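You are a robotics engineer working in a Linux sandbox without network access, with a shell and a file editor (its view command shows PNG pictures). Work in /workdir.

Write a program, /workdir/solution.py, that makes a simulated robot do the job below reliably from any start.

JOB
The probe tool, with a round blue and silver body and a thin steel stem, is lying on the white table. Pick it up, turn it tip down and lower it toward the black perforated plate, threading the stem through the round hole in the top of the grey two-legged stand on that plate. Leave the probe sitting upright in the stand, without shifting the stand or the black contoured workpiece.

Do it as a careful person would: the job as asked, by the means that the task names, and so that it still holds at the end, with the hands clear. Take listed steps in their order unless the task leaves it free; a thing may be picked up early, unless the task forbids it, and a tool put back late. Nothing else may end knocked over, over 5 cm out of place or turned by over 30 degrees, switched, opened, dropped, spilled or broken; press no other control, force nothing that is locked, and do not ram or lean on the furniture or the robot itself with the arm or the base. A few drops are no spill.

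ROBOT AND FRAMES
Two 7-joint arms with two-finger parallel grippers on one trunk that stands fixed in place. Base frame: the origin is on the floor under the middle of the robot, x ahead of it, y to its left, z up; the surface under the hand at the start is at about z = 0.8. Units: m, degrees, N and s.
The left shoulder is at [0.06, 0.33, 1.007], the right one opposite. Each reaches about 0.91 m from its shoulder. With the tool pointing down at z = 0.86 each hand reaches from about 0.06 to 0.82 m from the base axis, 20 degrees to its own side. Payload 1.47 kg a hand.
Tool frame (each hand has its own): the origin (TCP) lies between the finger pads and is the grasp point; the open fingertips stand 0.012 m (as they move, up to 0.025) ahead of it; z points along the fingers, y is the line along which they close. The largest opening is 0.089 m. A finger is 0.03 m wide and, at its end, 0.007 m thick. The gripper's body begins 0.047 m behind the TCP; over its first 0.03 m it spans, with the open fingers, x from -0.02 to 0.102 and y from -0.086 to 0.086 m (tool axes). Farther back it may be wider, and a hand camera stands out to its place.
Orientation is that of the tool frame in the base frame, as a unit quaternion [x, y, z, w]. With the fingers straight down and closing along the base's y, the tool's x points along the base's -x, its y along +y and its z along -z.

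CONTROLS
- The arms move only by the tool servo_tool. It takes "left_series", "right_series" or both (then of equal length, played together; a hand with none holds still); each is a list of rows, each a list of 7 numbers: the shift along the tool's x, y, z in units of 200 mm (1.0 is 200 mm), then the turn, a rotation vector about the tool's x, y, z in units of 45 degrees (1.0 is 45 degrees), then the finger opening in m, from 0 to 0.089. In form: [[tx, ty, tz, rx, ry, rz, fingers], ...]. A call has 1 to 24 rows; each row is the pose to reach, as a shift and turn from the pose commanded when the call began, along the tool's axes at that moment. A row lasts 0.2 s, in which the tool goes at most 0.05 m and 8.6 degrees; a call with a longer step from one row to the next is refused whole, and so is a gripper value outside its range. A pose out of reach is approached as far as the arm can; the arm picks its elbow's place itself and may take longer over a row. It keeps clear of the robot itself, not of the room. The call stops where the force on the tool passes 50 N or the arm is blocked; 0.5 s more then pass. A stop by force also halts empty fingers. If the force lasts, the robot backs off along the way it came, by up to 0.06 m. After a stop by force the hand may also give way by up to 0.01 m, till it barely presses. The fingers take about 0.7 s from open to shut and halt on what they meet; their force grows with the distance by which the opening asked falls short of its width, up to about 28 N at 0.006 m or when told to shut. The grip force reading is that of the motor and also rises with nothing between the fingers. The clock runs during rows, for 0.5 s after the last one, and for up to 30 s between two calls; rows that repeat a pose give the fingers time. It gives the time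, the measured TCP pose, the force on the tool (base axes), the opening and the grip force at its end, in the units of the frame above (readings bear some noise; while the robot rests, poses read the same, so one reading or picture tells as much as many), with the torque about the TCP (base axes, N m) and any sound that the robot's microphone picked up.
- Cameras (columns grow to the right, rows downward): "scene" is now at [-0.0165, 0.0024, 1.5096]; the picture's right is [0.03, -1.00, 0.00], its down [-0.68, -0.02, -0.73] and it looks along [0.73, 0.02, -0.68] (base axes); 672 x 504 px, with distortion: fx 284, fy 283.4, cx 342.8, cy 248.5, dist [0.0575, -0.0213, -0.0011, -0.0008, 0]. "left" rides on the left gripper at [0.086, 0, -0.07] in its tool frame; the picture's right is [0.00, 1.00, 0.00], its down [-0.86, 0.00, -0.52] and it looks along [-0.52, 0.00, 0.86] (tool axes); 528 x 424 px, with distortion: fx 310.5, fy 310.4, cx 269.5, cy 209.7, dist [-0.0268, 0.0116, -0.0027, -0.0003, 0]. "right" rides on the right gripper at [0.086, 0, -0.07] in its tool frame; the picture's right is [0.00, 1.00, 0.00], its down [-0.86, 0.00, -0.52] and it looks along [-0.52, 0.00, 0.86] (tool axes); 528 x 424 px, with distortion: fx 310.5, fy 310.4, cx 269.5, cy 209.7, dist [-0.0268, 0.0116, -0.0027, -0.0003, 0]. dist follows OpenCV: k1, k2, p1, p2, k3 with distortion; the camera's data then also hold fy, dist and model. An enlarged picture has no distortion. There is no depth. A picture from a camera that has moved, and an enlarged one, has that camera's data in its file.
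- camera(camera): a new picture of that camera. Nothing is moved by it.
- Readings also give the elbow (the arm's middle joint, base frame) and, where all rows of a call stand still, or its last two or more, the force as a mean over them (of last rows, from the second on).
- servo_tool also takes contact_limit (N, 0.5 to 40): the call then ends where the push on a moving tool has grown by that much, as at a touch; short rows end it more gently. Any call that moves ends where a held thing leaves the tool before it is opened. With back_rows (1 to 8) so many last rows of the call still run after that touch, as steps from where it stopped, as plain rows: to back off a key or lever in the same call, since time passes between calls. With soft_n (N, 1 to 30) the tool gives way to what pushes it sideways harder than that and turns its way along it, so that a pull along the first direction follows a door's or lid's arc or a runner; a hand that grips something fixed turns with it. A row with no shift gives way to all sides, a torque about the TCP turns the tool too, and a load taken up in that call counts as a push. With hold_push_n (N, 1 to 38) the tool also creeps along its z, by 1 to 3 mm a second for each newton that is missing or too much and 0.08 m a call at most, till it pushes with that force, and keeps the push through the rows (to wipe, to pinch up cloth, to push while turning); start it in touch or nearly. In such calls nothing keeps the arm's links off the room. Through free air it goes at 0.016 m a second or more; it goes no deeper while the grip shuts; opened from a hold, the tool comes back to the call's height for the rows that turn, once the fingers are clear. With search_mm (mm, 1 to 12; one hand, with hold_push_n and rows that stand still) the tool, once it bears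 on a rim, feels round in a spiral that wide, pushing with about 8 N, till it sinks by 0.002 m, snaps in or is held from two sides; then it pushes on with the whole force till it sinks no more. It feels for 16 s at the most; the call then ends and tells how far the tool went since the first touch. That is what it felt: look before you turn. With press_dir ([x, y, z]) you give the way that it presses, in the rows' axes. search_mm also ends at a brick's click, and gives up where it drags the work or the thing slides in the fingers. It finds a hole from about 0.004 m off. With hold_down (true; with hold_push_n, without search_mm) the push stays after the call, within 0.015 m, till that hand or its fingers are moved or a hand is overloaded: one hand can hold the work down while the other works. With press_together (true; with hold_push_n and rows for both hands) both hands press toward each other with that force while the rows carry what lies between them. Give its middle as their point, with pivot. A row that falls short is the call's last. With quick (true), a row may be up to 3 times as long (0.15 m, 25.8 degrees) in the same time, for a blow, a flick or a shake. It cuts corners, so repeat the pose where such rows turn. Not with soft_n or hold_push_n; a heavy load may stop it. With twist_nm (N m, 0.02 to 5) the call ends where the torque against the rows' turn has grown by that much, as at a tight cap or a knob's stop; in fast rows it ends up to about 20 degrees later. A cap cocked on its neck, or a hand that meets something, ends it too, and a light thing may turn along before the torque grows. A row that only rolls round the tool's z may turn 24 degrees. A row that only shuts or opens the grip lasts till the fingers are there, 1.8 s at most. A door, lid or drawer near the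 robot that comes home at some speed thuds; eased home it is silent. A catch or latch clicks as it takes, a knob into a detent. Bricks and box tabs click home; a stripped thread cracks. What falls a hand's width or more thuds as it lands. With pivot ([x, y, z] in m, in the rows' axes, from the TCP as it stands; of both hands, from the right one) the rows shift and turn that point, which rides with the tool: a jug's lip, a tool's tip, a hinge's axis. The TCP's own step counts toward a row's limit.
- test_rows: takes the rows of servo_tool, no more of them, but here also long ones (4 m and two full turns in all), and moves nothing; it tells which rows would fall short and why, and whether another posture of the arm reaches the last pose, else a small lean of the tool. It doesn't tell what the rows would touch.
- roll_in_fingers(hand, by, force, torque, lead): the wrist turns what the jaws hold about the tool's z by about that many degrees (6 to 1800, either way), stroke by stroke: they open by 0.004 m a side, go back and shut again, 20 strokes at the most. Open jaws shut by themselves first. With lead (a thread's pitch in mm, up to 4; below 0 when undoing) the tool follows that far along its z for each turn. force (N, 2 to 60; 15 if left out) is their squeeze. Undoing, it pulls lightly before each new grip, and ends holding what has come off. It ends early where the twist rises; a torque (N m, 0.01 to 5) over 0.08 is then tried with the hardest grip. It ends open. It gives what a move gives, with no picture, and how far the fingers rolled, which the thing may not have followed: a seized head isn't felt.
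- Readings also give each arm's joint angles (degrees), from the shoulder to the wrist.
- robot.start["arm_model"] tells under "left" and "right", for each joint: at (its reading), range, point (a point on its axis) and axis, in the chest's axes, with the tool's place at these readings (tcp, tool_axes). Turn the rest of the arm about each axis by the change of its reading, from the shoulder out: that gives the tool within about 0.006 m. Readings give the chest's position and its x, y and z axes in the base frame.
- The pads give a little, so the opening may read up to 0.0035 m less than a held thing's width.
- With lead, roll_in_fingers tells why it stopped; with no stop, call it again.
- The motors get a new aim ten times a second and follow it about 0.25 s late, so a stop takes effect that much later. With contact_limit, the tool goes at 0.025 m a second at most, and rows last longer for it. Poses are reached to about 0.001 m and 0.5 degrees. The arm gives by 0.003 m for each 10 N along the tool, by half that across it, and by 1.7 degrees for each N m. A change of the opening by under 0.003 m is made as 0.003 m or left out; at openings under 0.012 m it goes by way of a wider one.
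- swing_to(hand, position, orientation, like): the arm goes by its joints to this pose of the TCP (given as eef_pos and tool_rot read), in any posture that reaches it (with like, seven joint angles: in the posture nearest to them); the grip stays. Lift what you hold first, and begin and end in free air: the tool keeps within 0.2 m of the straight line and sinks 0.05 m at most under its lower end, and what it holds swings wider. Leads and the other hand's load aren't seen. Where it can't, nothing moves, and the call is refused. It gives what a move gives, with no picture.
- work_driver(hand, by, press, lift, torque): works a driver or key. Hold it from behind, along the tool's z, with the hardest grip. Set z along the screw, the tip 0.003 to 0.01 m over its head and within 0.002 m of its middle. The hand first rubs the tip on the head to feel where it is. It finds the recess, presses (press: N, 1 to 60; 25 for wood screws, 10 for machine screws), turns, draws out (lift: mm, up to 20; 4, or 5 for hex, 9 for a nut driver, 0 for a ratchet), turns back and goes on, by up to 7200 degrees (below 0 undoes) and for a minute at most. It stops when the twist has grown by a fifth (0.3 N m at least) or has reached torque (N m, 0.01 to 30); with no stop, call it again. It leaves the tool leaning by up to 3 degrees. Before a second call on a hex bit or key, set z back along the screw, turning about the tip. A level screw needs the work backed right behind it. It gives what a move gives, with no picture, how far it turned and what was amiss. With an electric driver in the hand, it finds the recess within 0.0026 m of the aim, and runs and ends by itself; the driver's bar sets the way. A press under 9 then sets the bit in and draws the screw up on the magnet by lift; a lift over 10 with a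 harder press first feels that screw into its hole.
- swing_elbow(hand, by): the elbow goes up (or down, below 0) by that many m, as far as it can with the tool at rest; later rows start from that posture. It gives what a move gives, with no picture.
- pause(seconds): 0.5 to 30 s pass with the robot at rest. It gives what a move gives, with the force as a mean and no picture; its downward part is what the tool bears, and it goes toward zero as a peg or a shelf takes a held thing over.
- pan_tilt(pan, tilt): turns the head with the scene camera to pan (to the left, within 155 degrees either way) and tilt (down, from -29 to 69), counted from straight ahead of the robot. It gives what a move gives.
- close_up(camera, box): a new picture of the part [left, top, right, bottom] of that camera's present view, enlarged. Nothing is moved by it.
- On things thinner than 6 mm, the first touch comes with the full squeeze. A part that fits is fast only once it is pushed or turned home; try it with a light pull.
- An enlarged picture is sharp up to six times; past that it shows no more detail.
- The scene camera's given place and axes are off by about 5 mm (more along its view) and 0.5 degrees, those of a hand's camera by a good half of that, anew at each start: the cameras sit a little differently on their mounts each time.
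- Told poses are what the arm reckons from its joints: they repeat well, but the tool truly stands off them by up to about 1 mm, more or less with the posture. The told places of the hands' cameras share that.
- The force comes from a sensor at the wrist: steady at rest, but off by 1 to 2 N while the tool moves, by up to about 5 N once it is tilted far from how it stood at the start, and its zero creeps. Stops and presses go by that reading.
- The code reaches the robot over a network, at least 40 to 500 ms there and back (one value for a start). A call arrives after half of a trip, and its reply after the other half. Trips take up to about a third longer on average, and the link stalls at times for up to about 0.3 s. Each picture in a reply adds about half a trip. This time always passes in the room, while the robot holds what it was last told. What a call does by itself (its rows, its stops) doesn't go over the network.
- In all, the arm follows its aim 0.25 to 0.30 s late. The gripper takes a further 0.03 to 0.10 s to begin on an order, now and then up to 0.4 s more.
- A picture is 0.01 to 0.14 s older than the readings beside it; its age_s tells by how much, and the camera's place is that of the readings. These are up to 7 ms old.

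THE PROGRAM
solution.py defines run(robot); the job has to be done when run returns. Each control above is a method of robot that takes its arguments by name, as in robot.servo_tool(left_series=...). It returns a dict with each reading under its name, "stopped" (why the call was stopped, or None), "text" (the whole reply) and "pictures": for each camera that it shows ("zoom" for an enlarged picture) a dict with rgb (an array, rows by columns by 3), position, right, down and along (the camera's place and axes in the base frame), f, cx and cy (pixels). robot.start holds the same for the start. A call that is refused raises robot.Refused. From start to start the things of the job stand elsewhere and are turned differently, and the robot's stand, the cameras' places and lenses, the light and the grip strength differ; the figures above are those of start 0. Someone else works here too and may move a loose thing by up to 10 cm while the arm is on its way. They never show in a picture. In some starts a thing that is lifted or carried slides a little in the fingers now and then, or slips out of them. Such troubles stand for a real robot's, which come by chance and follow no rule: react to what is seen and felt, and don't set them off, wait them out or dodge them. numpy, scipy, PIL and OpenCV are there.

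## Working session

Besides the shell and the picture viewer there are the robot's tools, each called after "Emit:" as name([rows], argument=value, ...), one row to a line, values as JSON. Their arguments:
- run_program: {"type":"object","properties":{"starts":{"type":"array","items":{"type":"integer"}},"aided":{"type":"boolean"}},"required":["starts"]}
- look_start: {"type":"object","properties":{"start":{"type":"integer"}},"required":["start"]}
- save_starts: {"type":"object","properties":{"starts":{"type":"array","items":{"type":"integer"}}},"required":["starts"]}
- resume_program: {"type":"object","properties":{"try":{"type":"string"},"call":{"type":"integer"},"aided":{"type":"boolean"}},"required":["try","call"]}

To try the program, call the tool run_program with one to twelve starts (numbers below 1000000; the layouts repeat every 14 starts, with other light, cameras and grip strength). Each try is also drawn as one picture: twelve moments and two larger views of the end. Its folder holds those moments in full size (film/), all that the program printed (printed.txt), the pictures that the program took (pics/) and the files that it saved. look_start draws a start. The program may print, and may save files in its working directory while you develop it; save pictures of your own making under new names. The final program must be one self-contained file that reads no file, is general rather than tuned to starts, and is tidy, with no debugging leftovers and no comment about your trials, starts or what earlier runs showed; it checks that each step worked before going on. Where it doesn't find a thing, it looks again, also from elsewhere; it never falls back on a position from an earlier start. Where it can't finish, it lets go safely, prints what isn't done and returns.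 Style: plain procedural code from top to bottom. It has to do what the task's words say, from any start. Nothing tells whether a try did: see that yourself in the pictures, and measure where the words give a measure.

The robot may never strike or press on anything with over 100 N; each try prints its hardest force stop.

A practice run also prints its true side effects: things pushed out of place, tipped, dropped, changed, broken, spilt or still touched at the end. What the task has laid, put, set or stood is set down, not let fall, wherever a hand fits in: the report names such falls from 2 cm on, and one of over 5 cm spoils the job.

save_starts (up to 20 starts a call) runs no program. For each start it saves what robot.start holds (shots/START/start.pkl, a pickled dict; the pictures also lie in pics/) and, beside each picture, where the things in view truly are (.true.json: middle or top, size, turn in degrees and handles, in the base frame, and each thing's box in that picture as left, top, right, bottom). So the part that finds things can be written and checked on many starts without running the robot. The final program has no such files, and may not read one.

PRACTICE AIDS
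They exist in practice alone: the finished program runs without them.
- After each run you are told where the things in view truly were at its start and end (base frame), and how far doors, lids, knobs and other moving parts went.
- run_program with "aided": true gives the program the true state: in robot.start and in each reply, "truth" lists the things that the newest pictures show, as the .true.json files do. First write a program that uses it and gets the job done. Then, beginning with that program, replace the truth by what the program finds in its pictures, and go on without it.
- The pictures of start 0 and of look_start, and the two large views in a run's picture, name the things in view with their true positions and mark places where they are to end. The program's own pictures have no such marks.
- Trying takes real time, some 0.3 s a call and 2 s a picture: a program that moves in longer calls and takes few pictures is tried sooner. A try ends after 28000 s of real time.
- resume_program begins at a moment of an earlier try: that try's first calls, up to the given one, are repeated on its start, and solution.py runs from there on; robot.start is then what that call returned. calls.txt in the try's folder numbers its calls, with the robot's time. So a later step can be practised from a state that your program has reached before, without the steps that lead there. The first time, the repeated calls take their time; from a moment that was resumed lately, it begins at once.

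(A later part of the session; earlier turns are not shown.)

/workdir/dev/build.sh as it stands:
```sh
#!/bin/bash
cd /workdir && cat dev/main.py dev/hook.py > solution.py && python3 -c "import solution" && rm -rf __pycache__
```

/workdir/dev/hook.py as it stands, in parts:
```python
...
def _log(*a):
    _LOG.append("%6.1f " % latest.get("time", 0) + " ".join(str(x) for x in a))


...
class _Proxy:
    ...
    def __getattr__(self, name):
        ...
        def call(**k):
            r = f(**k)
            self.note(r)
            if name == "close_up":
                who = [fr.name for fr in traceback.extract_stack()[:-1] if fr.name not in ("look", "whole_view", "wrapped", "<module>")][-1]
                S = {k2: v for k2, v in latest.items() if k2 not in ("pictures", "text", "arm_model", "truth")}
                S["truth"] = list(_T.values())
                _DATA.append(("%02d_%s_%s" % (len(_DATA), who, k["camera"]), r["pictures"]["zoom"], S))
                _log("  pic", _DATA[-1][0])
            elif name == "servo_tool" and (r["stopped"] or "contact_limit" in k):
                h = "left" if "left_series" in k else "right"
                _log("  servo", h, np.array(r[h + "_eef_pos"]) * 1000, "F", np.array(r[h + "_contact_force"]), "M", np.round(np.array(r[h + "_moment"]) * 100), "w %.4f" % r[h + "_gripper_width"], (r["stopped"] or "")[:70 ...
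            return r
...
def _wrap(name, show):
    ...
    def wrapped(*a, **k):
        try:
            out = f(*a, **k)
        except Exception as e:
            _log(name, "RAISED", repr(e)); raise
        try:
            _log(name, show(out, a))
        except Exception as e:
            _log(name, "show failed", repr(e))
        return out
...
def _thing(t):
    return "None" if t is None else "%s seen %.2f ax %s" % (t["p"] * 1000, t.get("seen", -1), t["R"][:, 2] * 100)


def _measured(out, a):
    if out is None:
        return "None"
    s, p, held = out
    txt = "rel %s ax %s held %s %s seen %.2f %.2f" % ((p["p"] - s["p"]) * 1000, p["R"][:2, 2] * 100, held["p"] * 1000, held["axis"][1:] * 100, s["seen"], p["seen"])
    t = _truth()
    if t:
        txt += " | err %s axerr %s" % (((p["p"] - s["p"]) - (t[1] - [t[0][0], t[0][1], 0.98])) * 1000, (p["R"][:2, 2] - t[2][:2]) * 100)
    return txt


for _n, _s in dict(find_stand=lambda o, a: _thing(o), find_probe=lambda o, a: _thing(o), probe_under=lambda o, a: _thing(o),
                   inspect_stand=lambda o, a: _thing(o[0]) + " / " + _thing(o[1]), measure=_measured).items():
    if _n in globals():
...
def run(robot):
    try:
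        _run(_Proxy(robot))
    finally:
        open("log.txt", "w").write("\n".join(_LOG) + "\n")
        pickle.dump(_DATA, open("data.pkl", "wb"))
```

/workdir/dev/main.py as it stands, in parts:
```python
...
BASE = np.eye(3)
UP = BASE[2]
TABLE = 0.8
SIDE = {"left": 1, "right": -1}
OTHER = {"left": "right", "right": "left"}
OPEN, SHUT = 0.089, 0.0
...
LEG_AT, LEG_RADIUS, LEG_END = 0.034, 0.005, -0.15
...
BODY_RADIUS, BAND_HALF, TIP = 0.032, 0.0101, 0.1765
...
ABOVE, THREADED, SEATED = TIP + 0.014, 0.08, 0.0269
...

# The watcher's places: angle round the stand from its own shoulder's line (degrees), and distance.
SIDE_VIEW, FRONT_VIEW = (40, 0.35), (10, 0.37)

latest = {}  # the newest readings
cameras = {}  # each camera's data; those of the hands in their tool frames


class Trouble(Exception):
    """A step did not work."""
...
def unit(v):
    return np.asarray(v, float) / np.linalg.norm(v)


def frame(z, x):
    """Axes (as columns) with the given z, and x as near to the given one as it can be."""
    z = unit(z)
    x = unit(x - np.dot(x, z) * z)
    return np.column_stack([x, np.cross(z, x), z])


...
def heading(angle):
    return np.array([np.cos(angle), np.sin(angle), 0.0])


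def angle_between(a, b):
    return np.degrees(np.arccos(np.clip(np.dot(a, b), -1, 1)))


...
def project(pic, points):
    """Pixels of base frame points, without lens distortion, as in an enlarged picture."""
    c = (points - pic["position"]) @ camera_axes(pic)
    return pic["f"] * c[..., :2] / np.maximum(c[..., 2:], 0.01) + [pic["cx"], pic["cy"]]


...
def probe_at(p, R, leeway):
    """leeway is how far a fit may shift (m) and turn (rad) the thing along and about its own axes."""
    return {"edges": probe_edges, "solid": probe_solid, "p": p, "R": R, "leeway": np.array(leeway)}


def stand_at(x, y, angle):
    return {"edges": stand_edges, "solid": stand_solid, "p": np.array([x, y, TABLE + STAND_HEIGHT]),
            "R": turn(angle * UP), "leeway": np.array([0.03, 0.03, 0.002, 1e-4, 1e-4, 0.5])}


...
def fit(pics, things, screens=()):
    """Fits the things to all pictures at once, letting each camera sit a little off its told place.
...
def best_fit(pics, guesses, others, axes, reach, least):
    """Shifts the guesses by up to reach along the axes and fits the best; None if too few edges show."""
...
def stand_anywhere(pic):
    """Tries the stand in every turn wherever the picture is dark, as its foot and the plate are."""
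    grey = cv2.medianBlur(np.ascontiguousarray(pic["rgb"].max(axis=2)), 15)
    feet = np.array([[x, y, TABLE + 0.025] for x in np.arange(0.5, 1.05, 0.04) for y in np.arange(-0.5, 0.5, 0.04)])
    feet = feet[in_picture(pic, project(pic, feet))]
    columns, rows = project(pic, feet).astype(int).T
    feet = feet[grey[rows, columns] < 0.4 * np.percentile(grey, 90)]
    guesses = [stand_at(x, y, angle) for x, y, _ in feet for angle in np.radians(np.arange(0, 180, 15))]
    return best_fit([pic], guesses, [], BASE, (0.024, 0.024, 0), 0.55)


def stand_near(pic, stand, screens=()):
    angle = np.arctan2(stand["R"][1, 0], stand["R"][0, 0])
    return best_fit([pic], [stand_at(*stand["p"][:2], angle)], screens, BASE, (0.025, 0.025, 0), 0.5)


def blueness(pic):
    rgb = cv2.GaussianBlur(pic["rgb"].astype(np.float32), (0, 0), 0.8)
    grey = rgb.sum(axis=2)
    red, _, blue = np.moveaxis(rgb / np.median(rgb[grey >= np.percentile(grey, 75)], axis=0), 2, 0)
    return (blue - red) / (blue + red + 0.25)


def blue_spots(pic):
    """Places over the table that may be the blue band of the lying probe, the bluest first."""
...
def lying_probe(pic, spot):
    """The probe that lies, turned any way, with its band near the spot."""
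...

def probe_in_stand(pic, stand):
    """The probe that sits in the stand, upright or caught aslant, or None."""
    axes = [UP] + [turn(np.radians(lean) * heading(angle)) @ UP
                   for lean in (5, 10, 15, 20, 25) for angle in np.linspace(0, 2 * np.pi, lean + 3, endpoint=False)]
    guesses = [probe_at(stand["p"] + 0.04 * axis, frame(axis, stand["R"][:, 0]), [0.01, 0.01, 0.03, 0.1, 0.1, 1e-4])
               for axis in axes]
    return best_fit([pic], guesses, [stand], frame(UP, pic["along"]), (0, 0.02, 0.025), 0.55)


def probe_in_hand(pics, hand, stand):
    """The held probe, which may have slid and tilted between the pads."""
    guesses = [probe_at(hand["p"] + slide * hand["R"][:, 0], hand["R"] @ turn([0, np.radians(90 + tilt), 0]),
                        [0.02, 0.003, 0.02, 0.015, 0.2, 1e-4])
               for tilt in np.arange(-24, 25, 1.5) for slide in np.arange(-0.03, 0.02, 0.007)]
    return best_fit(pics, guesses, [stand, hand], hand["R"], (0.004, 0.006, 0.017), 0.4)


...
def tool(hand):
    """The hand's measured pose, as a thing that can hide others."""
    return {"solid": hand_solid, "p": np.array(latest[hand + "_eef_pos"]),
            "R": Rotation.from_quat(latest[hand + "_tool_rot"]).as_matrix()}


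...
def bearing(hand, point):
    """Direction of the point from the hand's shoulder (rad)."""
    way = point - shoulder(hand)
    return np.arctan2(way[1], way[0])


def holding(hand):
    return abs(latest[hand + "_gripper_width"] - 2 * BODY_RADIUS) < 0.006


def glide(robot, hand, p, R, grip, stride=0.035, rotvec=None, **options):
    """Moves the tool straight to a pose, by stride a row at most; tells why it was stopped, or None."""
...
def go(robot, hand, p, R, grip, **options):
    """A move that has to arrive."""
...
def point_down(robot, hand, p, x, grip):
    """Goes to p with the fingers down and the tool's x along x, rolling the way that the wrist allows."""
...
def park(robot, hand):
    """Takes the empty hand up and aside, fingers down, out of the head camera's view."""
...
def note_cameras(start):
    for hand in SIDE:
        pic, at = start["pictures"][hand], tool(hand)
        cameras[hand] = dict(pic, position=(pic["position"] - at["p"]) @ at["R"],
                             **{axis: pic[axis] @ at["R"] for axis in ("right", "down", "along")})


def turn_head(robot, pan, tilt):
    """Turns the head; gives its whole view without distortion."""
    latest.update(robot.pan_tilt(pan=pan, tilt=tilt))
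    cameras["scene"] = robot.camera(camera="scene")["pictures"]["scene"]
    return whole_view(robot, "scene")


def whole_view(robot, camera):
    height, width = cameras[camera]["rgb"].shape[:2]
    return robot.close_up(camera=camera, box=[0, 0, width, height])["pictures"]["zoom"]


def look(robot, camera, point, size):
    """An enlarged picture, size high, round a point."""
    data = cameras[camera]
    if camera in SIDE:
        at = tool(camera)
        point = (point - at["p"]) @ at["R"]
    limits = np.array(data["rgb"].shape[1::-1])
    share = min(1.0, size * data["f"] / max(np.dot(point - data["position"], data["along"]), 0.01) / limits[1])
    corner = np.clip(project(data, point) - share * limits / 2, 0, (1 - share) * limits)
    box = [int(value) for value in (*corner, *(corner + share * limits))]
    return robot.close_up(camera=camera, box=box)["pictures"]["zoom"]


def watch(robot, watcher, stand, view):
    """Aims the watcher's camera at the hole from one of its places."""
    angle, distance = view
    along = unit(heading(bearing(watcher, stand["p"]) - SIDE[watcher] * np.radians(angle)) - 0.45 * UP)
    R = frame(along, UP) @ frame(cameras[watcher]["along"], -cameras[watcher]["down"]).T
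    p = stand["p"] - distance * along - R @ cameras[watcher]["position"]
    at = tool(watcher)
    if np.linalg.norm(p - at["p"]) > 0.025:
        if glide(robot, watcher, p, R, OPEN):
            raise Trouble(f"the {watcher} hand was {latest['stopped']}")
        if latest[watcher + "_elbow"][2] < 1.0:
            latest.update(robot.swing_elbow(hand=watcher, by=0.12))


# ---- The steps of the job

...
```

View /tmp/m.png

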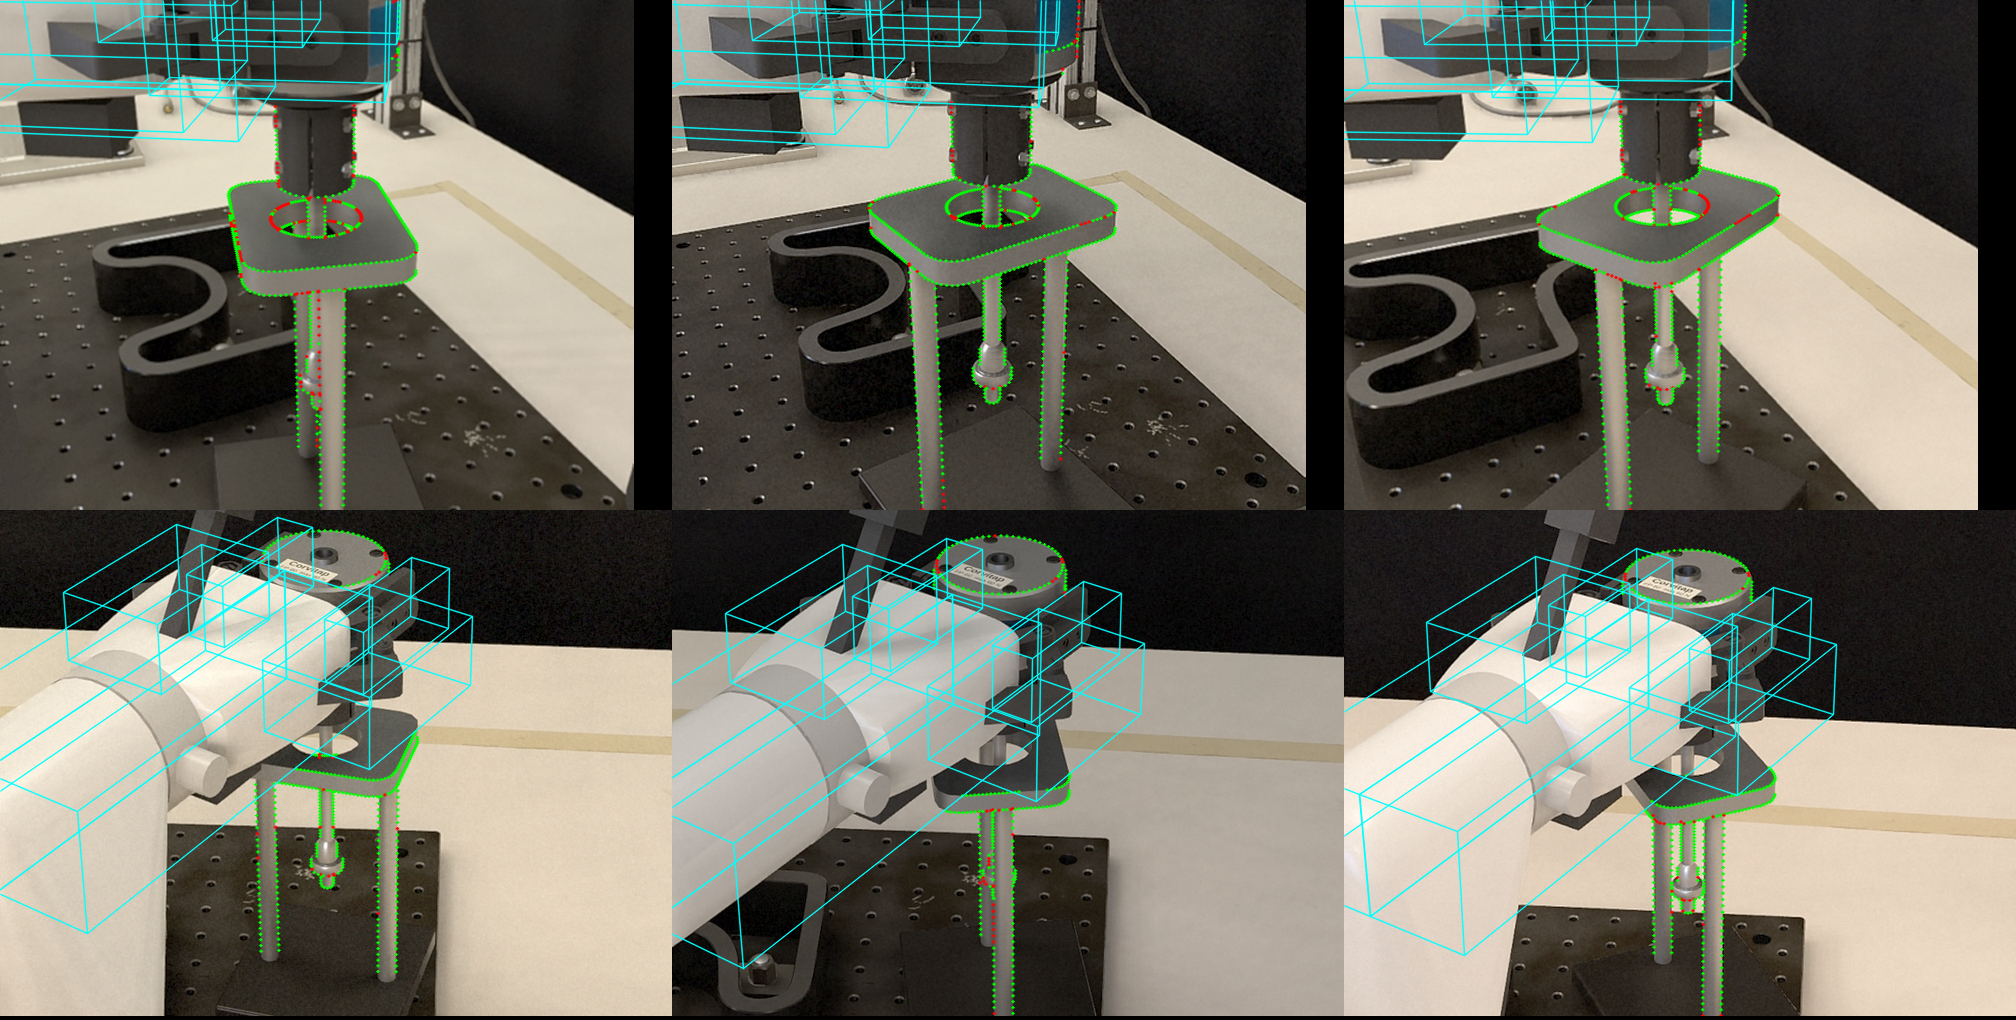

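```bash
cd /workdir && cp dev/main.py dev/main_v1.py && python3 - <<'EOF'
s=open('dev/main.py').read()
a=s.index('def stand_near('); b=s.index('def blueness(')
s=s[:a]+'''def stand_near(pics, stand, screens=()):
    guess = stand_at(*stand["p"][:2], np.arctan2(stand["R"][1, 0], stand["R"][0, 0]))
    return best_fit(pics, [guess], screens, BASE, (0.025, 0.025, 0), 0.45)


'''+s[b:]
s=s.replace("(0.024, 0.024, 0), 0.55)","(0.024, 0.024, 0), 0.45)")
s=s.replace('def probe_in_stand(pic, stand):','def probe_in_stand(pics, stand):').replace('best_fit([pic], guesses, [stand], frame(UP, pic["along"]), (0, 0.02, 0.025), 0.55)','best_fit(pics, guesses, [stand], BASE, (0.007, 0.007, 0.025), 0.55)')
s=s.replace('''# The watcher's places: angle round the stand from its own shoulder's line (degrees), and distance.
SIDE_VIEW, FRONT_VIEW = (40, 0.35), (10, 0.37)

''','''LEAN = np.radians(6)  # the probe's top leans back so far while it is high, which spares reach

''')
s=s.replace('''cameras = {}  # each camera's data; those of the hands in their tool frames
''','''cameras = {}  # each camera's data; those of the hands in their tool frames
held = {}  # of the probe in the hand: its origin and axis in the tool frame, and where it was taken from
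''')
a=s.index('def turn_head(')
s=s[:a]+'''def turn_head(robot, pan, tilt):
    latest.update(robot.pan_tilt(pan=pan, tilt=tilt))
    cameras["scene"] = robot.camera(camera="scene")["pictures"]["scene"]


def whole_view(robot, camera):
    """All that the camera sees, without distortion."""
    height, width = cameras[camera]["rgb"].shape[:2]
    return robot.close_up(camera=camera, box=[0, 0, width, height])["pictures"]["zoom"]


def look(robot, camera, points, margin):
    """An enlarged picture that takes in the points and a margin round them."""
    data, points = cameras[camera], np.array(points)
    if camera in SIDE:
        at = tool(camera)
        points = (points - at["p"]) @ at["R"]
    pixels, limits = project(data, points), np.array(data["rgb"].shape[1::-1])
    border = margin * data["f"] / np.linalg.norm(points.mean(axis=0) - data["position"])
    size = limits * min(1.0, np.max((np.ptp(pixels, axis=0) + 2 * border) / limits))
    corner = np.clip((pixels.min(axis=0) + pixels.max(axis=0) - size) / 2, 0, limits - size)
    return robot.close_up(camera=camera, box=[int(value) for value in (*corner, *(corner + size))])["pictures"]["zoom"]


def look_again(robot, watcher, stand, points):
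    """New pictures from the watcher and the head, whose cameras stand as the stand's last fit found them."""
    return [dict(look(robot, camera, points, 0.025), **{key: view[key] for key in ("position", "right", "down", "along")})
            for camera, view in zip((watcher, "scene"), stand["views"])]


def watch(robot, watcher, stand, angle):
    """Aims the watcher's camera at the hole, from angle (degrees) outside its shoulder's line."""
    along = unit(heading(bearing(watcher, stand["p"]) + SIDE[OTHER[watcher]] * np.radians(angle)) - 0.45 * UP)
    R = frame(along, UP) @ frame(cameras[watcher]["along"], -cameras[watcher]["down"]).T
    if glide(robot, watcher, stand["p"] - 0.35 * along - R @ cameras[watcher]["position"], R, OPEN):
        raise Trouble(f"the {watcher} hand was {latest['stopped']}")


# ---- The steps of the job

def find_stand(robot):
    for pan in (0, 25, -25):
        turn_head(robot, pan, 42)
        stand = stand_anywhere(look(robot, "scene", [0.82 * heading(np.radians(pan)) + 0.9 * UP], 0.3))
        if stand:
            return stand
    raise Trouble("the stand is not in sight")


def find_probe(robot):
    for pan, tilt in ((0, 52), (30, 48), (-30, 48)):
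        turn_head(robot, pan, tilt)
        for spot in blue_spots(whole_view(robot, "scene")):
            probe = lying_probe(look(robot, "scene", [spot], 0.21), spot)
            if probe:
                return probe
    for hand in SIDE:
        probe = probe_under(robot, hand)
        if probe:
            return probe
    raise Trouble("the probe is not in sight")


def probe_under(robot, hand):
    pic = whole_view(robot, hand)
    for spot in blue_spots(pic):
        probe = lying_probe(pic, spot)
        if probe:
            return probe
    return None


def sight_stand(robot, watcher, angle):
    """Brings the stand before the cameras of the watcher and the head, and sets the two right by it."""
    for _ in range(3):
        stand = find_stand(robot)
        watch(robot, watcher, stand, angle)
        ends = [stand["p"] + 0.06 * UP, stand["p"] + LEG_END * UP]
        finds = [stand_near([look(robot, camera, ends, 0.025)], stand) for camera in (watcher, "scene")]
        if all(finds) and np.linalg.norm(finds[0]["p"] - finds[1]["p"]) < 0.035:
            views = [dict(find["views"][0], position=find["views"][0]["position"] + finds[0]["p"] - find["p"])
                     for find in finds]
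            return fit(views, finds[:1])[0]
        park(robot, watcher)
    raise Trouble("the stand does not show clearly")


def pick_up(robot, holder, probe):
    """Grips the lying probe by its body, with the stem on the side away from the camera, and lifts it."""
    height = 0.17
    for _ in range(6):
        point_down(robot, holder, probe["p"] + height * UP, probe["R"][:, 2], OPEN)
        before, probe = probe, probe_under(robot, holder)
        if probe is None:
            raise Trouble("the probe is not where it was seen")
        still = np.linalg.norm(probe["p"] - before["p"]) < 0.025 and np.dot(probe["R"][:, 2], before["R"][:, 2]) > 0.99
        if still and height < 0.1:
            break
        height = 0.07 if still else 0.17
    else:
        raise Trouble("the probe does not lie still")
    R = frame(-UP, probe["R"][:, 2])
    p = np.append(probe["p"][:2], max(probe["p"][2], TABLE + BODY_RADIUS))
    held.update(p=np.zeros(3), axis=BASE[0], source={"p": p, "R": R})
    go(robot, holder, p + 0.05 * UP, R, OPEN)
    go(robot, holder, p, R, OPEN, stride=0.005, contact_limit=8)
    go(robot, holder, p, R, SHUT)
    go(robot, holder, p + 0.1 * UP, R, SHUT)


def reach_direction(holder, stand):
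    """The fingers' direction at the stand: a little inward of the shoulder's line, for the longest reach."""
    return heading(bearing(holder, stand["p"]) - SIDE[holder] * np.radians(12))


def carry_pose(holder, stand, height, lean=LEAN, back=0.0):
    """The tool's pose that sets the probe's origin height over the hole, or so far back from there."""
    ahead = reach_direction(holder, stand)
    axis = UP * np.cos(lean) - ahead * np.sin(lean)
    R = frame(axis, ahead) @ frame(held["axis"], UP).T
    return stand["p"] + height * axis - back * ahead - R @ held["p"], R


def turn_tip_down(robot, holder, stand):
    """Turns the lifted probe tip down, well short of the stand."""
    ahead, at = reach_direction(holder, stand), tool(holder)
    if angle_between(at["R"][:, 0], ahead) > 60:
        point_down(robot, holder, at["p"] * [1, 1, 0] + 1.05 * UP, ahead, SHUT)
    go(robot, holder, *carry_pose(holder, stand, ABOVE - 0.03, back=0.28), SHUT)


def measure(robot, holder, stand):
    """Finds stand and held probe in the same pictures, so that the cameras' own errors cancel out."""
    for _ in range(3):
        hand = tool(holder)
        probe = probe_at(hand["p"] + hand["R"] @ held["p"], frame(hand["R"] @ held["axis"], hand["R"][:, 1]), [])
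        ends = [probe["p"] + 0.03 * UP, probe["p"] - TIP * probe["R"][:, 2], stand["p"] - 0.08 * UP]
        stand = stand_near(look_again(robot, OTHER[holder], stand, ends), stand, [hand, probe])
        if stand is None:
            raise Trouble("the stand is not where it was seen")
        probe = probe_in_hand(stand["views"], hand, stand)
        if probe:
            stand, probe = fit(stand["views"], [stand, probe], [hand])
            held.update(p=(probe["p"] - hand["p"]) @ hand["R"], axis=probe["R"][:, 2] @ hand["R"])
            return stand, probe
        go(robot, holder, hand["p"] + 0.002 * UP, hand["R"], SHUT)
    raise Trouble("the held probe does not show clearly")


def thread(robot, holder, stand):
    """Brings the tip over the hole and passes the stem through it."""
    go(robot, holder, *carry_pose(holder, stand, ABOVE, back=0.11), SHUT)
    stand, _ = measure(robot, holder, stand)
    go(robot, holder, *carry_pose(holder, stand, ABOVE, back=0.08), SHUT)
    go(robot, holder, *carry_pose(holder, stand, ABOVE), SHUT, stride=0.005, contact_limit=3)
    stand, _ = measure(robot, holder, stand)
    go(robot, holder, *carry_pose(holder, stand, ABOVE - 0.004), SHUT)
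    go(robot, holder, *carry_pose(holder, stand, ABOVE - 0.05), SHUT, stride=0.005, contact_limit=4)
    go(robot, holder, *carry_pose(holder, stand, THREADED, lean=0), SHUT, stride=0.005, contact_limit=4)
    return stand


def lower_until_touch(robot, holder, stand, height):
    """Goes down in short steps, each of which also takes out the sideways error of the last."""
    go(robot, holder, *carry_pose(holder, stand, height, lean=0), SHUT, stride=0.002)
    free = latest[holder + "_contact_force"][2]
    while height > SEATED - 0.003:
        height -= 0.006
        stopped = glide(robot, holder, *carry_pose(holder, stand, height, lean=0), SHUT, 0.0016, contact_limit=5)
        if not holding(holder):
            raise Trouble("the probe is not in the fingers")
        if stopped or latest[holder + "_contact_force"][2] > free + 4:
            return


def is_seated(stand, probe):
    way = probe["p"] - stand["p"]
    return way[2] < SEATED + 0.005 and np.linalg.norm(way[:2]) < 0.006 and angle_between(probe["R"][:, 2], UP) < 4


def seat(robot, holder, stand):
    """Lowers the threaded probe until its body rests on the stand; the collar's screws barely pass the hole."""
    for _ in range(8):
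        stand, probe = measure(robot, holder, stand)
        lower_until_touch(robot, holder, stand, probe["p"][2] - stand["p"][2])
        stand, probe = measure(robot, holder, stand)
        if is_seated(stand, probe):
            return stand
        at = tool(holder)
        go(robot, holder, at["p"] + 0.005 * UP, at["R"], SHUT, stride=0.002)
    raise Trouble("the probe does not go down into the hole")


def let_go(robot, hand):
    """Opens the fingers and draws them straight back."""
    at = tool(hand)
    glide(robot, hand, at["p"], at["R"], OPEN)
    if latest[hand + "_gripper_width"] < OPEN - 0.004:
        latest.update(robot.pause(seconds=1.0))
    glide(robot, hand, at["p"] - 0.14 * at["R"][:, 2] + 0.01 * UP, at["R"], OPEN, stride=0.02)


def confirm(robot, watcher, stand):
    pics = look_again(robot, watcher, stand, [stand["p"] + 0.08 * UP, stand["p"] + LEG_END * UP])
    probe = probe_in_stand(pics, stand)
    if probe is None or not is_seated(stand, probe):
        raise Trouble("the probe does not sit upright in the stand")
    return probe


def run(robot):
    latest.update(robot.start)
    note_cameras(robot.start)
    for hand in SIDE:
        park(robot, hand)
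    stand = find_stand(robot)
    holder = "left" if stand["p"][1] >= 0 else "right"
    pick_up(robot, holder, find_probe(robot))
    turn_tip_down(robot, holder, stand)
    stand = sight_stand(robot, OTHER[holder], 40)
    stand = thread(robot, holder, stand)
    stand = seat(robot, holder, stand)
    let_go(robot, holder)
    park(robot, holder)
    confirm(robot, OTHER[holder], stand)
    park(robot, OTHER[holder])
'''
open('dev/main.py','w').write(s)
h=open('dev/hook.py').read()
h=h.replace("s, p, held = out","s, p = out").replace('inspect_stand=lambda o, a: _thing(o[0]) + " / " + _thing(o[1])','sight_stand=lambda o, a: _thing(o) + " elbows %s" % (np.array([latest["left_elbow"][2], latest["right_elbow"][2]]) * 1000), confirm=lambda o, a: _thing(o) + " rel %s" % ((o["p"] - a[2]["p"]) * 1000)')
h=h.replace('("look", "whole_view", "wrapped", "<module>")','("look", "look_again", "whole_view", "wrapped", "<module>", "<listcomp>")')
h=h.replace('''    finally:
''','''    except Exception as e:
        _log("CRASH", traceback.format_exc()); print("FAILED", repr(e)[:150])
    finally:
''')
open('dev/hook.py','w').write(h)
EOF
dev/build.sh
```

```text
(no output)
```

Emit:
run_program(starts=[30,31,32,33,34,35,36,37], aided=true)

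```text
start 30: the program ran to its end; ended at 49 s after 30 calls; force stops 0; side effects: probe is still touched; picture: runs/012_start30/film.png
truly, at the start (base frame, m): probe tool middle [0.392, -0.05, 0.832], turned -90.0 degrees; probe stand middle [0.804, 0.081, 0.898], turned 36.0 degrees; black contour workpiece middle [0.87, 0.27, 0.836], turned -89.0 degrees; probe power button middle [0.466, -0.05, 0.865], slid to -0.0 (shut 0.0, open 0.002); probe roller middle [0.305, -0.05, 0.832], turned to -0.0 degrees (shut 0.0, open 360.0)
truly, at the end (base frame, m): probe tool middle [0.788, 0.09, 1.091], turned -121.0 degrees; probe stand middle [0.804, 0.081, 0.898], turned 36.0 degrees; black contour workpiece middle [0.87, 0.27, 0.836], turned -89.0 degrees; probe power button middle [0.752, 0.112, 1.161], slid to -0.0 (shut 0.0, open 0.002); probe roller middle [0.797, 0.084, 1.005], turned to 0.2 degrees (shut 0.0, open 360.0); hexagon clamp bolt middle [0.838, 0.212, 0.827], turned -89.0 degrees; black breadboard middle [0.85, 0.25, 0.808], turned -89.0 degrees; square clamp bolt middle [0.936, 0.314, 0.827], turned -89.0 degrees; stepped steel weight middle [1.043, -0.378, 0.849], turned 60.0 degrees
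truly, parts that move: probe power button slides from 0 (shut) to 2 (open) mm: -0 at the start, -0 to -0 on the way, -0 at the end; probe roller turns from 0 (shut) to 360 (open) degrees: -0 at the start, -0 to 0.3 on the way, 0.2 at the end
FAILED Trouble("the left hand was stopped in row 16 (left hand): the force on the tool changed by as much as was asked; the commanded pose now lies on the ro

start 31: the program ran to its end; ended at 112 s after 58 calls; force stops 0; side effects: none; picture: runs/012_start31/film.png
truly, at the start (base frame, m): probe tool middle [0.391, -0.05, 0.832], turned -90.0 degrees; probe stand middle [0.852, 0.086, 0.898], turned 78.0 degrees; black contour workpiece middle [0.87, 0.27, 0.836], turned -89.0 degrees; probe power button middle [0.466, -0.05, 0.865], slid to -0.0 (shut 0.0, open 0.002); probe roller middle [0.305, -0.05, 0.832], turned to -0.0 degrees (shut 0.0, open 360.0)
truly, at the end (base frame, m): probe tool middle [0.851, 0.086, 0.931], turned -119.0 degrees; probe stand middle [0.852, 0.086, 0.898], turned 78.0 degrees; black contour workpiece middle [0.87, 0.27, 0.836], turned -89.0 degrees
truly, parts that move: probe power button slides from 0 (shut) to 2 (open) mm: -0 at the start, -0 to -0 on the way, -0 at the end; probe roller turns from 0 (shut) to 360 (open) degrees: -0 at the start, -0 to 0.2 on the way, 0.1 at the end

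start 32: the program ran to its end; ended at 91 s after 58 calls; force stops 0; side effects: none; picture: runs/012_start32/film.png
truly, at the start (base frame, m): probe tool middle [0.391, -0.05, 0.832], turned -90.0 degrees; probe stand middle [0.805, 0.072, 0.898], turned -108.0 degrees; black contour workpiece middle [0.87, 0.27, 0.836], turned -89.0 degrees; probe power button middle [0.466, -0.05, 0.865], slid to -0.0 (shut 0.0, open 0.002); probe roller middle [0.305, -0.05, 0.832], turned to -0.0 degrees (shut 0.0, open 360.0)
truly, at the end (base frame, m): probe tool middle [0.805, 0.072, 0.931], turned -122.0 degrees; probe stand middle [0.805, 0.072, 0.898], turned -108.0 degrees; black contour workpiece middle [0.87, 0.27, 0.836], turned -89.0 degrees
truly, parts that move: probe power button slides from 0 (shut) to 2 (open) mm: -0 at the start, -0 to -0 on the way, -0 at the end; probe roller turns from 0 (shut) to 360 (open) degrees: -0 at the start, -0 to 0.7 on the way, 0.6 at the end

start 33: the program ran to its end; ended at 94 s after 58 calls; force stops 0; side effects: none; picture: runs/012_start33/film.png
truly, at the start (base frame, m): probe tool middle [0.392, -0.05, 0.832], turned -90.0 degrees; probe stand middle [0.847, 0.084, 0.898], turned 12.0 degrees; black contour workpiece middle [0.87, 0.27, 0.836], turned -89.0 degrees; probe power button middle [0.466, -0.05, 0.865], slid to -0.0 (shut 0.0, open 0.002); probe roller middle [0.305, -0.05, 0.832], turned to -0.0 degrees (shut 0.0, open 360.0)
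truly, at the end (base frame, m): probe tool middle [0.847, 0.084, 0.931], turned -120.0 degrees; probe stand middle [0.847, 0.084, 0.898], turned 12.0 degrees; black contour workpiece middle [0.87, 0.27, 0.836], turned -89.0 degrees
truly, parts that move: probe power button slides from 0 (shut) to 2 (open) mm: -0 at the start, -0 to -0 on the way, -0 at the end; probe roller turns from 0 (shut) to 360 (open) degrees: -0 at the start, -0 to 0.7 on the way, 0.7 at the end

start 34: the program ran to its end; ended at 92 s after 58 calls; force stops 0; side effects: none; picture: runs/012_start34/film.png
truly, at the start (base frame, m): probe tool middle [0.392, -0.05, 0.832], turned -90.0 degrees; probe stand middle [0.908, 0.09, 0.898], turned -151.0 degrees; black contour workpiece middle [0.87, 0.27, 0.836], turned -89.0 degrees; probe power button middle [0.466, -0.05, 0.865], slid to -0.0 (shut 0.0, open 0.002); probe roller middle [0.305, -0.05, 0.832], turned to -0.0 degrees (shut 0.0, open 360.0)
truly, at the end (base frame, m): probe tool middle [0.907, 0.09, 0.931], turned -117.0 degrees; probe stand middle [0.908, 0.09, 0.898], turned -151.0 degrees; black contour workpiece middle [0.87, 0.27, 0.836], turned -89.0 degrees
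truly, parts that move: probe power button slides from 0 (shut) to 2 (open) mm: -0 at the start, -0 to -0 on the way, -0 at the end; probe roller turns from 0 (shut) to 360 (open) degrees: -0 at the start, -0.2 to -0 on the way, -0.2 at the end

start 35: the program ran to its end; ended at 93 s after 58 calls; force stops 0; side effects: none; picture: runs/012_start35/film.png
truly, at the start (base frame, m): probe tool middle [0.392, -0.05, 0.832], turned -90.0 degrees; probe stand middle [0.892, 0.083, 0.898], turned -62.0 degrees; black contour workpiece middle [0.87, 0.27, 0.836], turned -89.0 degrees; probe power button middle [0.466, -0.05, 0.865], slid to -0.0 (shut 0.0, open 0.002); probe roller middle [0.305, -0.05, 0.832], turned to -0.0 degrees (shut 0.0, open 360.0)
truly, at the end (base frame, m): probe tool middle [0.892, 0.083, 0.931], turned -119.0 degrees; probe stand middle [0.892, 0.083, 0.898], turned -62.0 degrees; black contour workpiece middle [0.87, 0.27, 0.836], turned -89.0 degrees
truly, parts that move: probe power button slides from 0 (shut) to 2 (open) mm: -0 at the start, -0 to -0 on the way, -0 at the end; probe roller turns from 0 (shut) to 360 (open) degrees: -0 at the start, -0.1 to -0 on the way, -0.1 at the end

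start 36: the program ran to its end; ended at 91 s after 58 calls; force stops 0; side effects: none; picture: runs/012_start36/film.png
truly, at the start (base frame, m): probe tool middle [0.392, 0.0, 0.832], turned -90.0 degrees; probe stand middle [0.883, 0.134, 0.898], turned 28.0 degrees; black contour workpiece middle [0.87, 0.32, 0.836], turned -89.0 degrees; probe power button middle [0.466, 0.0, 0.865], slid to -0.0 (shut 0.0, open 0.002); probe roller middle [0.305, 0.0, 0.832], turned to -0.0 degrees (shut 0.0, open 360.0)
truly, at the end (base frame, m): probe tool middle [0.882, 0.134, 0.931], turned -115.0 degrees; probe stand middle [0.883, 0.134, 0.898], turned 28.0 degrees; black contour workpiece middle [0.87, 0.32, 0.836], turned -89.0 degrees
truly, parts that move: probe power button slides from 0 (shut) to 2 (open) mm: -0 at the start, -0 to -0 on the way, -0 at the end; probe roller turns from 0 (shut) to 360 (open) degrees: -0 at the start, -0.5 to 0.1 on the way, -0.5 at the end

start 37: the program ran to its end; ended at 112 s after 58 calls; force stops 0; side effects: none; picture: runs/012_start37/film.png
truly, at the start (base frame, m): probe tool middle [0.392, -0.05, 0.832], turned -90.0 degrees; probe stand middle [0.846, 0.074, 0.898], turned 158.0 degrees; black contour workpiece middle [0.87, 0.27, 0.836], turned -89.0 degrees; probe power button middle [0.466, -0.05, 0.865], slid to -0.0 (shut 0.0, open 0.002); probe roller middle [0.305, -0.05, 0.832], turned to -0.0 degrees (shut 0.0, open 360.0)
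truly, at the end (base frame, m): probe tool middle [0.845, 0.075, 0.931], turned -120.0 degrees; probe stand middle [0.846, 0.074, 0.898], turned 158.0 degrees; black contour workpiece middle [0.87, 0.27, 0.836], turned -89.0 degrees
truly, parts that move: probe power button slides from 0 (shut) to 2 (open) mm: -0 at the start, -0 to -0 on the way, -0 at the end; probe roller turns from 0 (shut) to 360 (open) degrees: -0 at the start, -0 to 1.1 on the way, 1.1 at the end
```

```bash
cd /workdir && grep -v ' pic ' runs/012_start30/log.txt | head -14 | cut -c1-220; for s in 31 32 33 34 35 36 37; do echo == $s; grep -E 'measure|confirm|sight' runs/012_start$s/log.txt | cut -c1-150; done; grep -v ' pic ' runs/012_start32/log.txt | grep servo | cut -c1-120
```

```text
   6.1 find_stand [805.   89.3 980.1] seen 0.91 ax [ -0.  -0. 100.]
   9.2 find_probe [468.6 -40.5 832.1] seen 0.81 ax [100.    0.2   1.3]
  16.8 probe_under [467.5 -51.3 833.4] seen 0.82 ax [100.   -0.3   0.2]
  18.5 probe_under [467.4 -50.1 833.5] seen 0.82 ax [100.   -0.1   0.1]
  19.7   servo left [466.8 -49.9 832.7] F [-0.2  0.   0.2] M [ 0. -3.  0.] w 0.0888 
  25.4 pick_up done
  30.4 find_stand [804.9  89.5 980.1] seen 0.91 ax [ -0.  -0. 100.]
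  37.9 sight_stand [801.1  76.3 981.3] seen 0.90 ax [  0.   0. 100.] elbows [1298.1 1126.9]
  40.8 measure rel [-108.6   59.5  190.4] ax [-15.2   9.1] held [-0.7  5.4  6.7] [ 0.3 -7. ] seen 0.90 0.82 | err [ 1.5 -0.4  0.7] axerr [ 1.  -0.1]
  44.8   servo left [ 774.7   98.5 1170.5] F [-0.2  0.3 -4.4] M [-1. -3. -3.] w 0.0632 stopped in row 16 (left hand): the force on the tool changed by as muc
  48.7 thread RAISED Trouble("the left hand was stopped in row 16 (left hand): the force on the tool changed by as much as was asked; the commanded pose now lies on the row's line, as far along as the tool got")
  48.7 CRASH Traceback (most recent call last):
  File "solution.py", line 757, in run
    _run(_Proxy(robot))
== 31
  45.5   pic 06_sight_stand_right
  45.5   pic 07_sight_stand_scene
  45.5 sight_stand [852.4  87.1 980.1] seen 0.89 ax [ -0.   0. 100.] elbows [1287.2 1096. ]
  49.2   pic 08_measure_right
  49.2   pic 09_measure_scene
  49.2 measure rel [-105.3   59.1  188. ] ax [-17.7   9.2] held [-3.6 -0.1  9.1] [ 0.3 -9.6] seen 0.84 0.80 | err [ 0.7 -0.8  0.6] axerr [ 0.9 -0.1]
  57.9   pic 10_measure_right
  57.9   pic 11_measure_scene
  57.9 measure rel [-16.8  10.7 184.2] ax [-10.1   5.8] held [-9.2 -1.2  8.5] [  0.  -10.4] seen 0.80 0.79 | err [ 1.   0.4 -0.3] axerr [0.3 0. ]
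  68.6   pic 12_measure_right
  68.6   pic 13_measure_scene
  68.6 measure rel [-0.   0.4 80.1] ax [-0.3  0.7] held [-9.1 -2.3  7.9] [ -0.1 -10.5] seen 0.85 0.82 | err [-0.  -0.4  0.1] axerr [-0.3 -0.5]
  91.2   pic 14_measure_right
  91.2   pic 15_measure_scene
  91.2 measure rel [-0.  -0.1 26.5] ax [ 0.1 -0.1] held [-8.6 -1.4  8.3] [  0.1 -10.2] seen 0.89 0.85 | err [ 1.8 -0.1 -0.5] axerr [ 1.3 -0.1]
 103.2   pic 16_confirm_right
 103.2   pic 17_confirm_scene
 103.2 confirm [ 852.1   88.  1006.5] seen 0.87 ax [  0.1  -0.  100. ] rel [ 0.1  0.5 26.2]
== 32
  36.9   pic 06_sight_stand_right
  36.9   pic 07_sight_stand_scene
  36.9 sight_stand [804.3  68.5 980.6] seen 0.89 ax [ -0.  -0. 100.] elbows [1297.9 1215.1]
  39.8   pic 08_measure_right
  39.8   pic 09_measure_scene
  39.8 measure rel [-110.9   63.1  190. ] ax [-8.6  5. ] held [0.9 2.7 2.1] [-0.1 -0.1] seen 0.87 0.84 | err [ 1.  -1.3  0.5] axerr [ 0.6 -0.8]
  47.0   pic 10_measure_right
  47.0   pic 11_measure_scene
  47.0 measure rel [-17.1   9.6 190.2] ax [-9.2  5.5] held [0.5 2.2 1.9] [0.  0.3] seen 0.88 0.82 | err [ 1.6 -0.7 -0.3] axerr [ 1.2 -0.2]
  55.8   pic 12_measure_right
  55.8   pic 13_measure_scene
  55.8 measure rel [-0.5 -0.1 80.2] ax [-0.2  0.6] held [0.9 2.1 1.3] [-0.1 -0. ] seen 0.84 0.78 | err [ 1.4 -0.9  0.2] axerr [ 1.  -0.6]
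  73.2   pic 14_measure_right
  73.2   pic 15_measure_scene
  73.2 measure rel [ 0.1  0.5 26.4] ax [-0.1  0.2] held [1.5 1.  2.9] [-0.1 -0.2] seen 0.88 0.77 | err [ 0.1  0.5 -0.6] axerr [-0.1  0.2]
  84.8   pic 16_confirm_right
  84.8   pic 17_confirm_scene
  84.8 confirm [ 806.8   70.  1006.7] seen 0.86 ax [ -0.    0.1 100. ] rel [ 0.4  0.6 26. ]
== 33
  37.5   pic 06_sight_stand_right
  37.5   pic 07_sight_stand_scene
  37.5 sight_stand [849.   85.  981.5] seen 0.89 ax [  0.   0. 100.] elbows [1097.9 1186. ]
  40.5   pic 08_measure_right
  40.5   pic 09_measure_scene
  40.5 measure rel [-110.1   65.8  192.5] ax [-8.9  5. ] held [ 2.6 -1.7  1.8] [0.  0.3] seen 0.85 0.82 | err [ 0.8 -1.5 -0.1] axerr [ 0.3 -0.8]
  48.6   pic 10_measure_right
  48.6   pic 11_measure_scene
  48.6 measure rel [-17.4   9.5 190. ] ax [-9.8  5.7] held [ 2.6 -1.8  0.8] [0.3 0. ] seen 0.86 0.82 | err [ 1.4 -1.7 -0.4] axerr [ 0.6 -1.3]
  58.5   pic 12_measure_right
  58.5   pic 13_measure_scene
  58.5 measure rel [-0.2  0.6 80.5] ax [0.2 0. ] held [ 2.2 -2.5  1.4] [ 0.1 -0.1] seen 0.89 0.82 | err [ 1.6 -1.3 -0.5] axerr [ 1.3 -1.1]
  76.7   pic 14_measure_right
  76.7   pic 15_measure_scene
  76.7 measure rel [ 0.4  0.  26.3] ax [0.1 0.1] held [ 1.9 -2.2  1.6] [ 0.  -0.1] seen 0.94 0.87 | err [ 0.4  0.  -0.7] axerr [0.1 0.1]
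  88.7   pic 16_confirm_right
  88.7   pic 17_confirm_scene
  88.7 confirm [ 848.9   85.1 1006.5] seen 0.88 ax [  0.1   0.  100. ] rel [ 0.1  0.3 26.3]
== 34
  37.7   pic 06_sight_stand_right
  37.7   pic 07_sight_stand_scene
  37.7 sight_stand [907.4  94.4 980.3] seen 0.90 ax [ -0.  -0. 100.] elbows [1273.2 1071.2]
  40.1   pic 08_measure_right
  40.1   pic 09_measure_scene
  40.1 measure rel [-115.7   64.2  191.4] ax [-8.3  4.5] held [ 2.2 -4.4 -2.8] [-0.2  0.3] seen 0.90 0.84 | err [ 1.3 -0.3  0.8] axerr [ 0.9 -0.1]
  47.1   pic 10_measure_right
  47.1   pic 11_measure_scene
  47.1 measure rel [-17.9   9.7 189.5] ax [-9.4  4.9] held [ 1.9 -4.6 -2.5] [-0.1  0.1] seen 0.87 0.80 | err [ 0.1  0.2 -0.1] axerr [-0.1  0.3]
  56.1   pic 12_measure_right
  56.1   pic 13_measure_scene
  56.1 measure rel [ 0.2  1.  80.1] ax [ 0.  -0.4] held [ 2.4 -5.4 -1.6] [-0.1  0.1] seen 0.89 0.80 | err [ 0.2 -1.   0.1] axerr [ 0.  -0.4]
  73.9   pic 14_measure_right
  73.9   pic 15_measure_scene
  73.9 measure rel [ 0.3  0.4 26.6] ax [0.2 0.6] held [ 2.6 -4.8 -2.6] [-0.5 -0. ] seen 0.94 0.85 | err [ 0.3 -0.5 -0.4] axerr [ 0.2 -0.6]
  84.6   pic 16_confirm_right
  84.6   pic 17_confirm_scene
  84.6 confirm [ 907.5   95.1 1007.2] seen 0.89 ax [  0.    0.1 100. ] rel [-0.2  0.3 26.3]
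== 35
  37.4   pic 06_sight_stand_right
  37.4   pic 07_sight_stand_scene
  37.4 sight_stand [893.9  81.1 981.8] seen 0.89 ax [  0.   0. 100.] elbows [1281. 1097.]
  40.3   pic 08_measure_right
  40.3   pic 09_measure_scene
  40.3 measure rel [-109.5   58.3  194.9] ax [-9.1  4.6] held [ 2.3 -1.1  5.6] [0.  0.1] seen 0.87 0.83 | err [ 0.4 -0.2  0.3] axerr [ 0.1 -0. ]
  47.7   pic 10_measure_right
  47.7   pic 11_measure_scene
  47.7 measure rel [-17.9   8.4 189.7] ax [-9.4  5.1] held [ 1.9 -1.   5.9] [0.3 0.2] seen 0.85 0.81 | err [ 0.  -0.9  0.1] axerr [-0.1 -0.6]
  56.8   pic 12_measure_right
  56.8   pic 13_measure_scene
  56.8 measure rel [-0.1 -0.6 80.6] ax [-0.   0.5] held [ 1.9 -0.6  5.4] [0.1 0. ] seen 0.85 0.83 | err [ 1.8  0.4 -0.4] axerr [1.1 0.5]
  74.8   pic 14_measure_right
  74.8   pic 15_measure_scene
  74.8 measure rel [ 0.   0.  26.5] ax [0.1 0. ] held [ 1.7 -0.4  5.4] [-0.1  0. ] seen 0.93 0.85 | err [ 0.   0.  -0.5] axerr [0.1 0. ]
  86.6   pic 16_confirm_right
  86.6   pic 17_confirm_scene
  86.6 confirm [ 893.7   82.5 1007.3] seen 0.86 ax [ -0.  -0. 100.] rel [-0.5  0.3 26.8]
== 36
  36.1   pic 06_sight_stand_right
  36.1   pic 07_sight_stand_scene
  36.1 sight_stand [880.  132.1 978.9] seen 0.92 ax [ -0.   0. 100.] elbows [1283. 1146.]
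  39.0   pic 08_measure_right
  39.0   pic 09_measure_scene
  39.0 measure rel [-118.    54.3  187.1] ax [-9.7  4.5] held [-2.4  2.7  0.3] [ 0.3 -0.5] seen 0.89 0.85 | err [ 0.8 -0.2  0.6] axerr [ 0.7 -0.1]
  46.4   pic 10_measure_right
  46.4   pic 11_measure_scene
  46.4 measure rel [-20.    9.1 188.1] ax [-9.   4.6] held [-3.2  2.6 -1.3] [-0.  -0.2] seen 0.86 0.79 | err [ 1.8 -0.4  0.6] axerr [ 1.4 -0.1]
  55.6   pic 12_measure_right
  55.6   pic 13_measure_scene
  55.6 measure rel [-1.2 -0.  79.9] ax [ 0.2 -0.1] held [-3.3  2.7 -1.2] [ 0.1 -0. ] seen 0.89 0.81 | err [ 0.8 -0.  -0.1] axerr [ 0.2 -0.1]
  73.4   pic 14_measure_right
  73.4   pic 15_measure_scene
  73.4 measure rel [-0.7 -0.4 26.4] ax [0.2 0.1] held [-3.6  2.7 -0.9] [-0.1 -0.3] seen 0.90 0.84 | err [ 0.3 -1.2 -0.6] axerr [ 0.2 -1. ]
  84.6   pic 16_confirm_right
  84.6   pic 17_confirm_scene
  84.6 confirm [ 879.6  132.1 1006.5] seen 0.86 ax [ -0.    0.1 100. ] rel [-1.4 -0.3 26.4]
== 37
  44.5   pic 06_sight_stand_right
  44.5   pic 07_sight_stand_scene
  44.5 sight_stand [851.3  76.8 979.2] seen 0.89 ax [ -0.  -0. 100.] elbows [1290.2 1114.7]
  47.8   pic 08_measure_right
  47.8   pic 09_measure_scene
  47.8 measure rel [-107.1   67.2  194.8] ax [-8.6  5.4] held [ 5.8 -5.   4.1] [-0.3  0.1] seen 0.88 0.83 | err [ 0.  -0.1  0.2] axerr [-0.5 -0.4]
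  57.8   pic 10_measure_right
  57.8   pic 11_measure_scene
  57.8 measure rel [-16.7   9.7 188.4] ax [-8.8  5.2] held [ 6.3 -4.5  4.4] [-0.5  0.2] seen 0.88 0.78 | err [ 2.  -0.7 -0.1] axerr [ 1.6 -0.5]
  68.4   pic 12_measure_right
  68.4   pic 13_measure_scene
  68.4 measure rel [ 0.2 -0.2 80.5] ax [ 0.1 -0.9] held [ 5.9 -4.4  4.9] [-0.1  0.1] seen 0.84 0.82 | err [ 0.2 -1.2 -0.5] axerr [ 0.1 -0.9]
  90.4   pic 14_measure_right
  90.4   pic 15_measure_scene
  90.4 measure rel [-0.1  0.7 26.6] ax [0.3 1. ] held [ 6.6 -4.9  4.8] [-0.4  0. ] seen 0.94 0.85 | err [ 1.8 -0.2 -0.4] axerr [ 1.4 -0.2]
 103.8   pic 16_confirm_right
 103.8   pic 17_confirm_scene
 103.8 confirm [ 852.1   78.  1005.8] seen 0.87 ax [  0.1  -0.  100. ] rel [ 0.2  1.1 26.1]
  19.1   servo left [466.2 -53.7 831.5] F [-0.5 -0.4  0.1] M [ 3. -9.  1.] w 0.0889 
  43.0   servo left [ 787.4   81.9 1169.5] F [-0.3 -0.5 -4. ] M [-1.  0. 13.] w 0.0632 
  49.9   servo left [ 792.4   80.  1119.3] F [-0.2 -0.3 -3.7] M [ 0.  3. 13.] w 0.0632 
  52.5   servo left [ 804.    71.8 1059.7] F [ 0.1 -0.7 -4.1] M [-2. -3. 13.] w 0.0632 
  58.7   servo left [ 804.6   71.1 1052.9] F [-0.3 -0.5 -3.8] M [ 0. -1. 12.] w 0.0632 
  60.1   servo left [ 804.8   72.3 1048.5] F [-0.2 -0.3 -3.9] M [ 0.  1. 11.] w 0.0632 
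  61.5   servo left [ 804.2   72.2 1040.4] F [ 0.1 -0.6 -3.8] M [-1.  0. 12.] w 0.0632 
  63.1   servo left [ 804.6   72.  1036.4] F [-0.1 -0.4 -4. ] M [-1. -1. 12.] w 0.0632 
  64.4   servo left [ 805.    71.4 1029.8] F [-0.2 -0.5 -4. ] M [-1.  0. 12.] w 0.0632 
  66.0   servo left [ 804.5   71.8 1024. ] F [ 0.1 -0.3 -4. ] M [-1. -2. 10.] w 0.0632 
  67.4   servo left [ 804.7   71.9 1017.3] F [-0.1 -0.4 -3.9] M [-1.  1. 11.] w 0.0632 
  68.9   servo left [ 804.    72.1 1012. ] F [-0.1 -0.3 -3.9] M [-1.  0. 10.] w 0.0632 
  70.4   servo left [ 804.6   72.2 1005.7] F [-0.4 -0.2 -3.2] M [ 0.  0. 12.] w 0.0632 
  71.8   servo left [ 804.6   72.2 1005.6] F [ 0.2 -0.4 -1.3] M [ 0. -7. 12.] w 0.0632 stopped in row 4 (left hand): the
```

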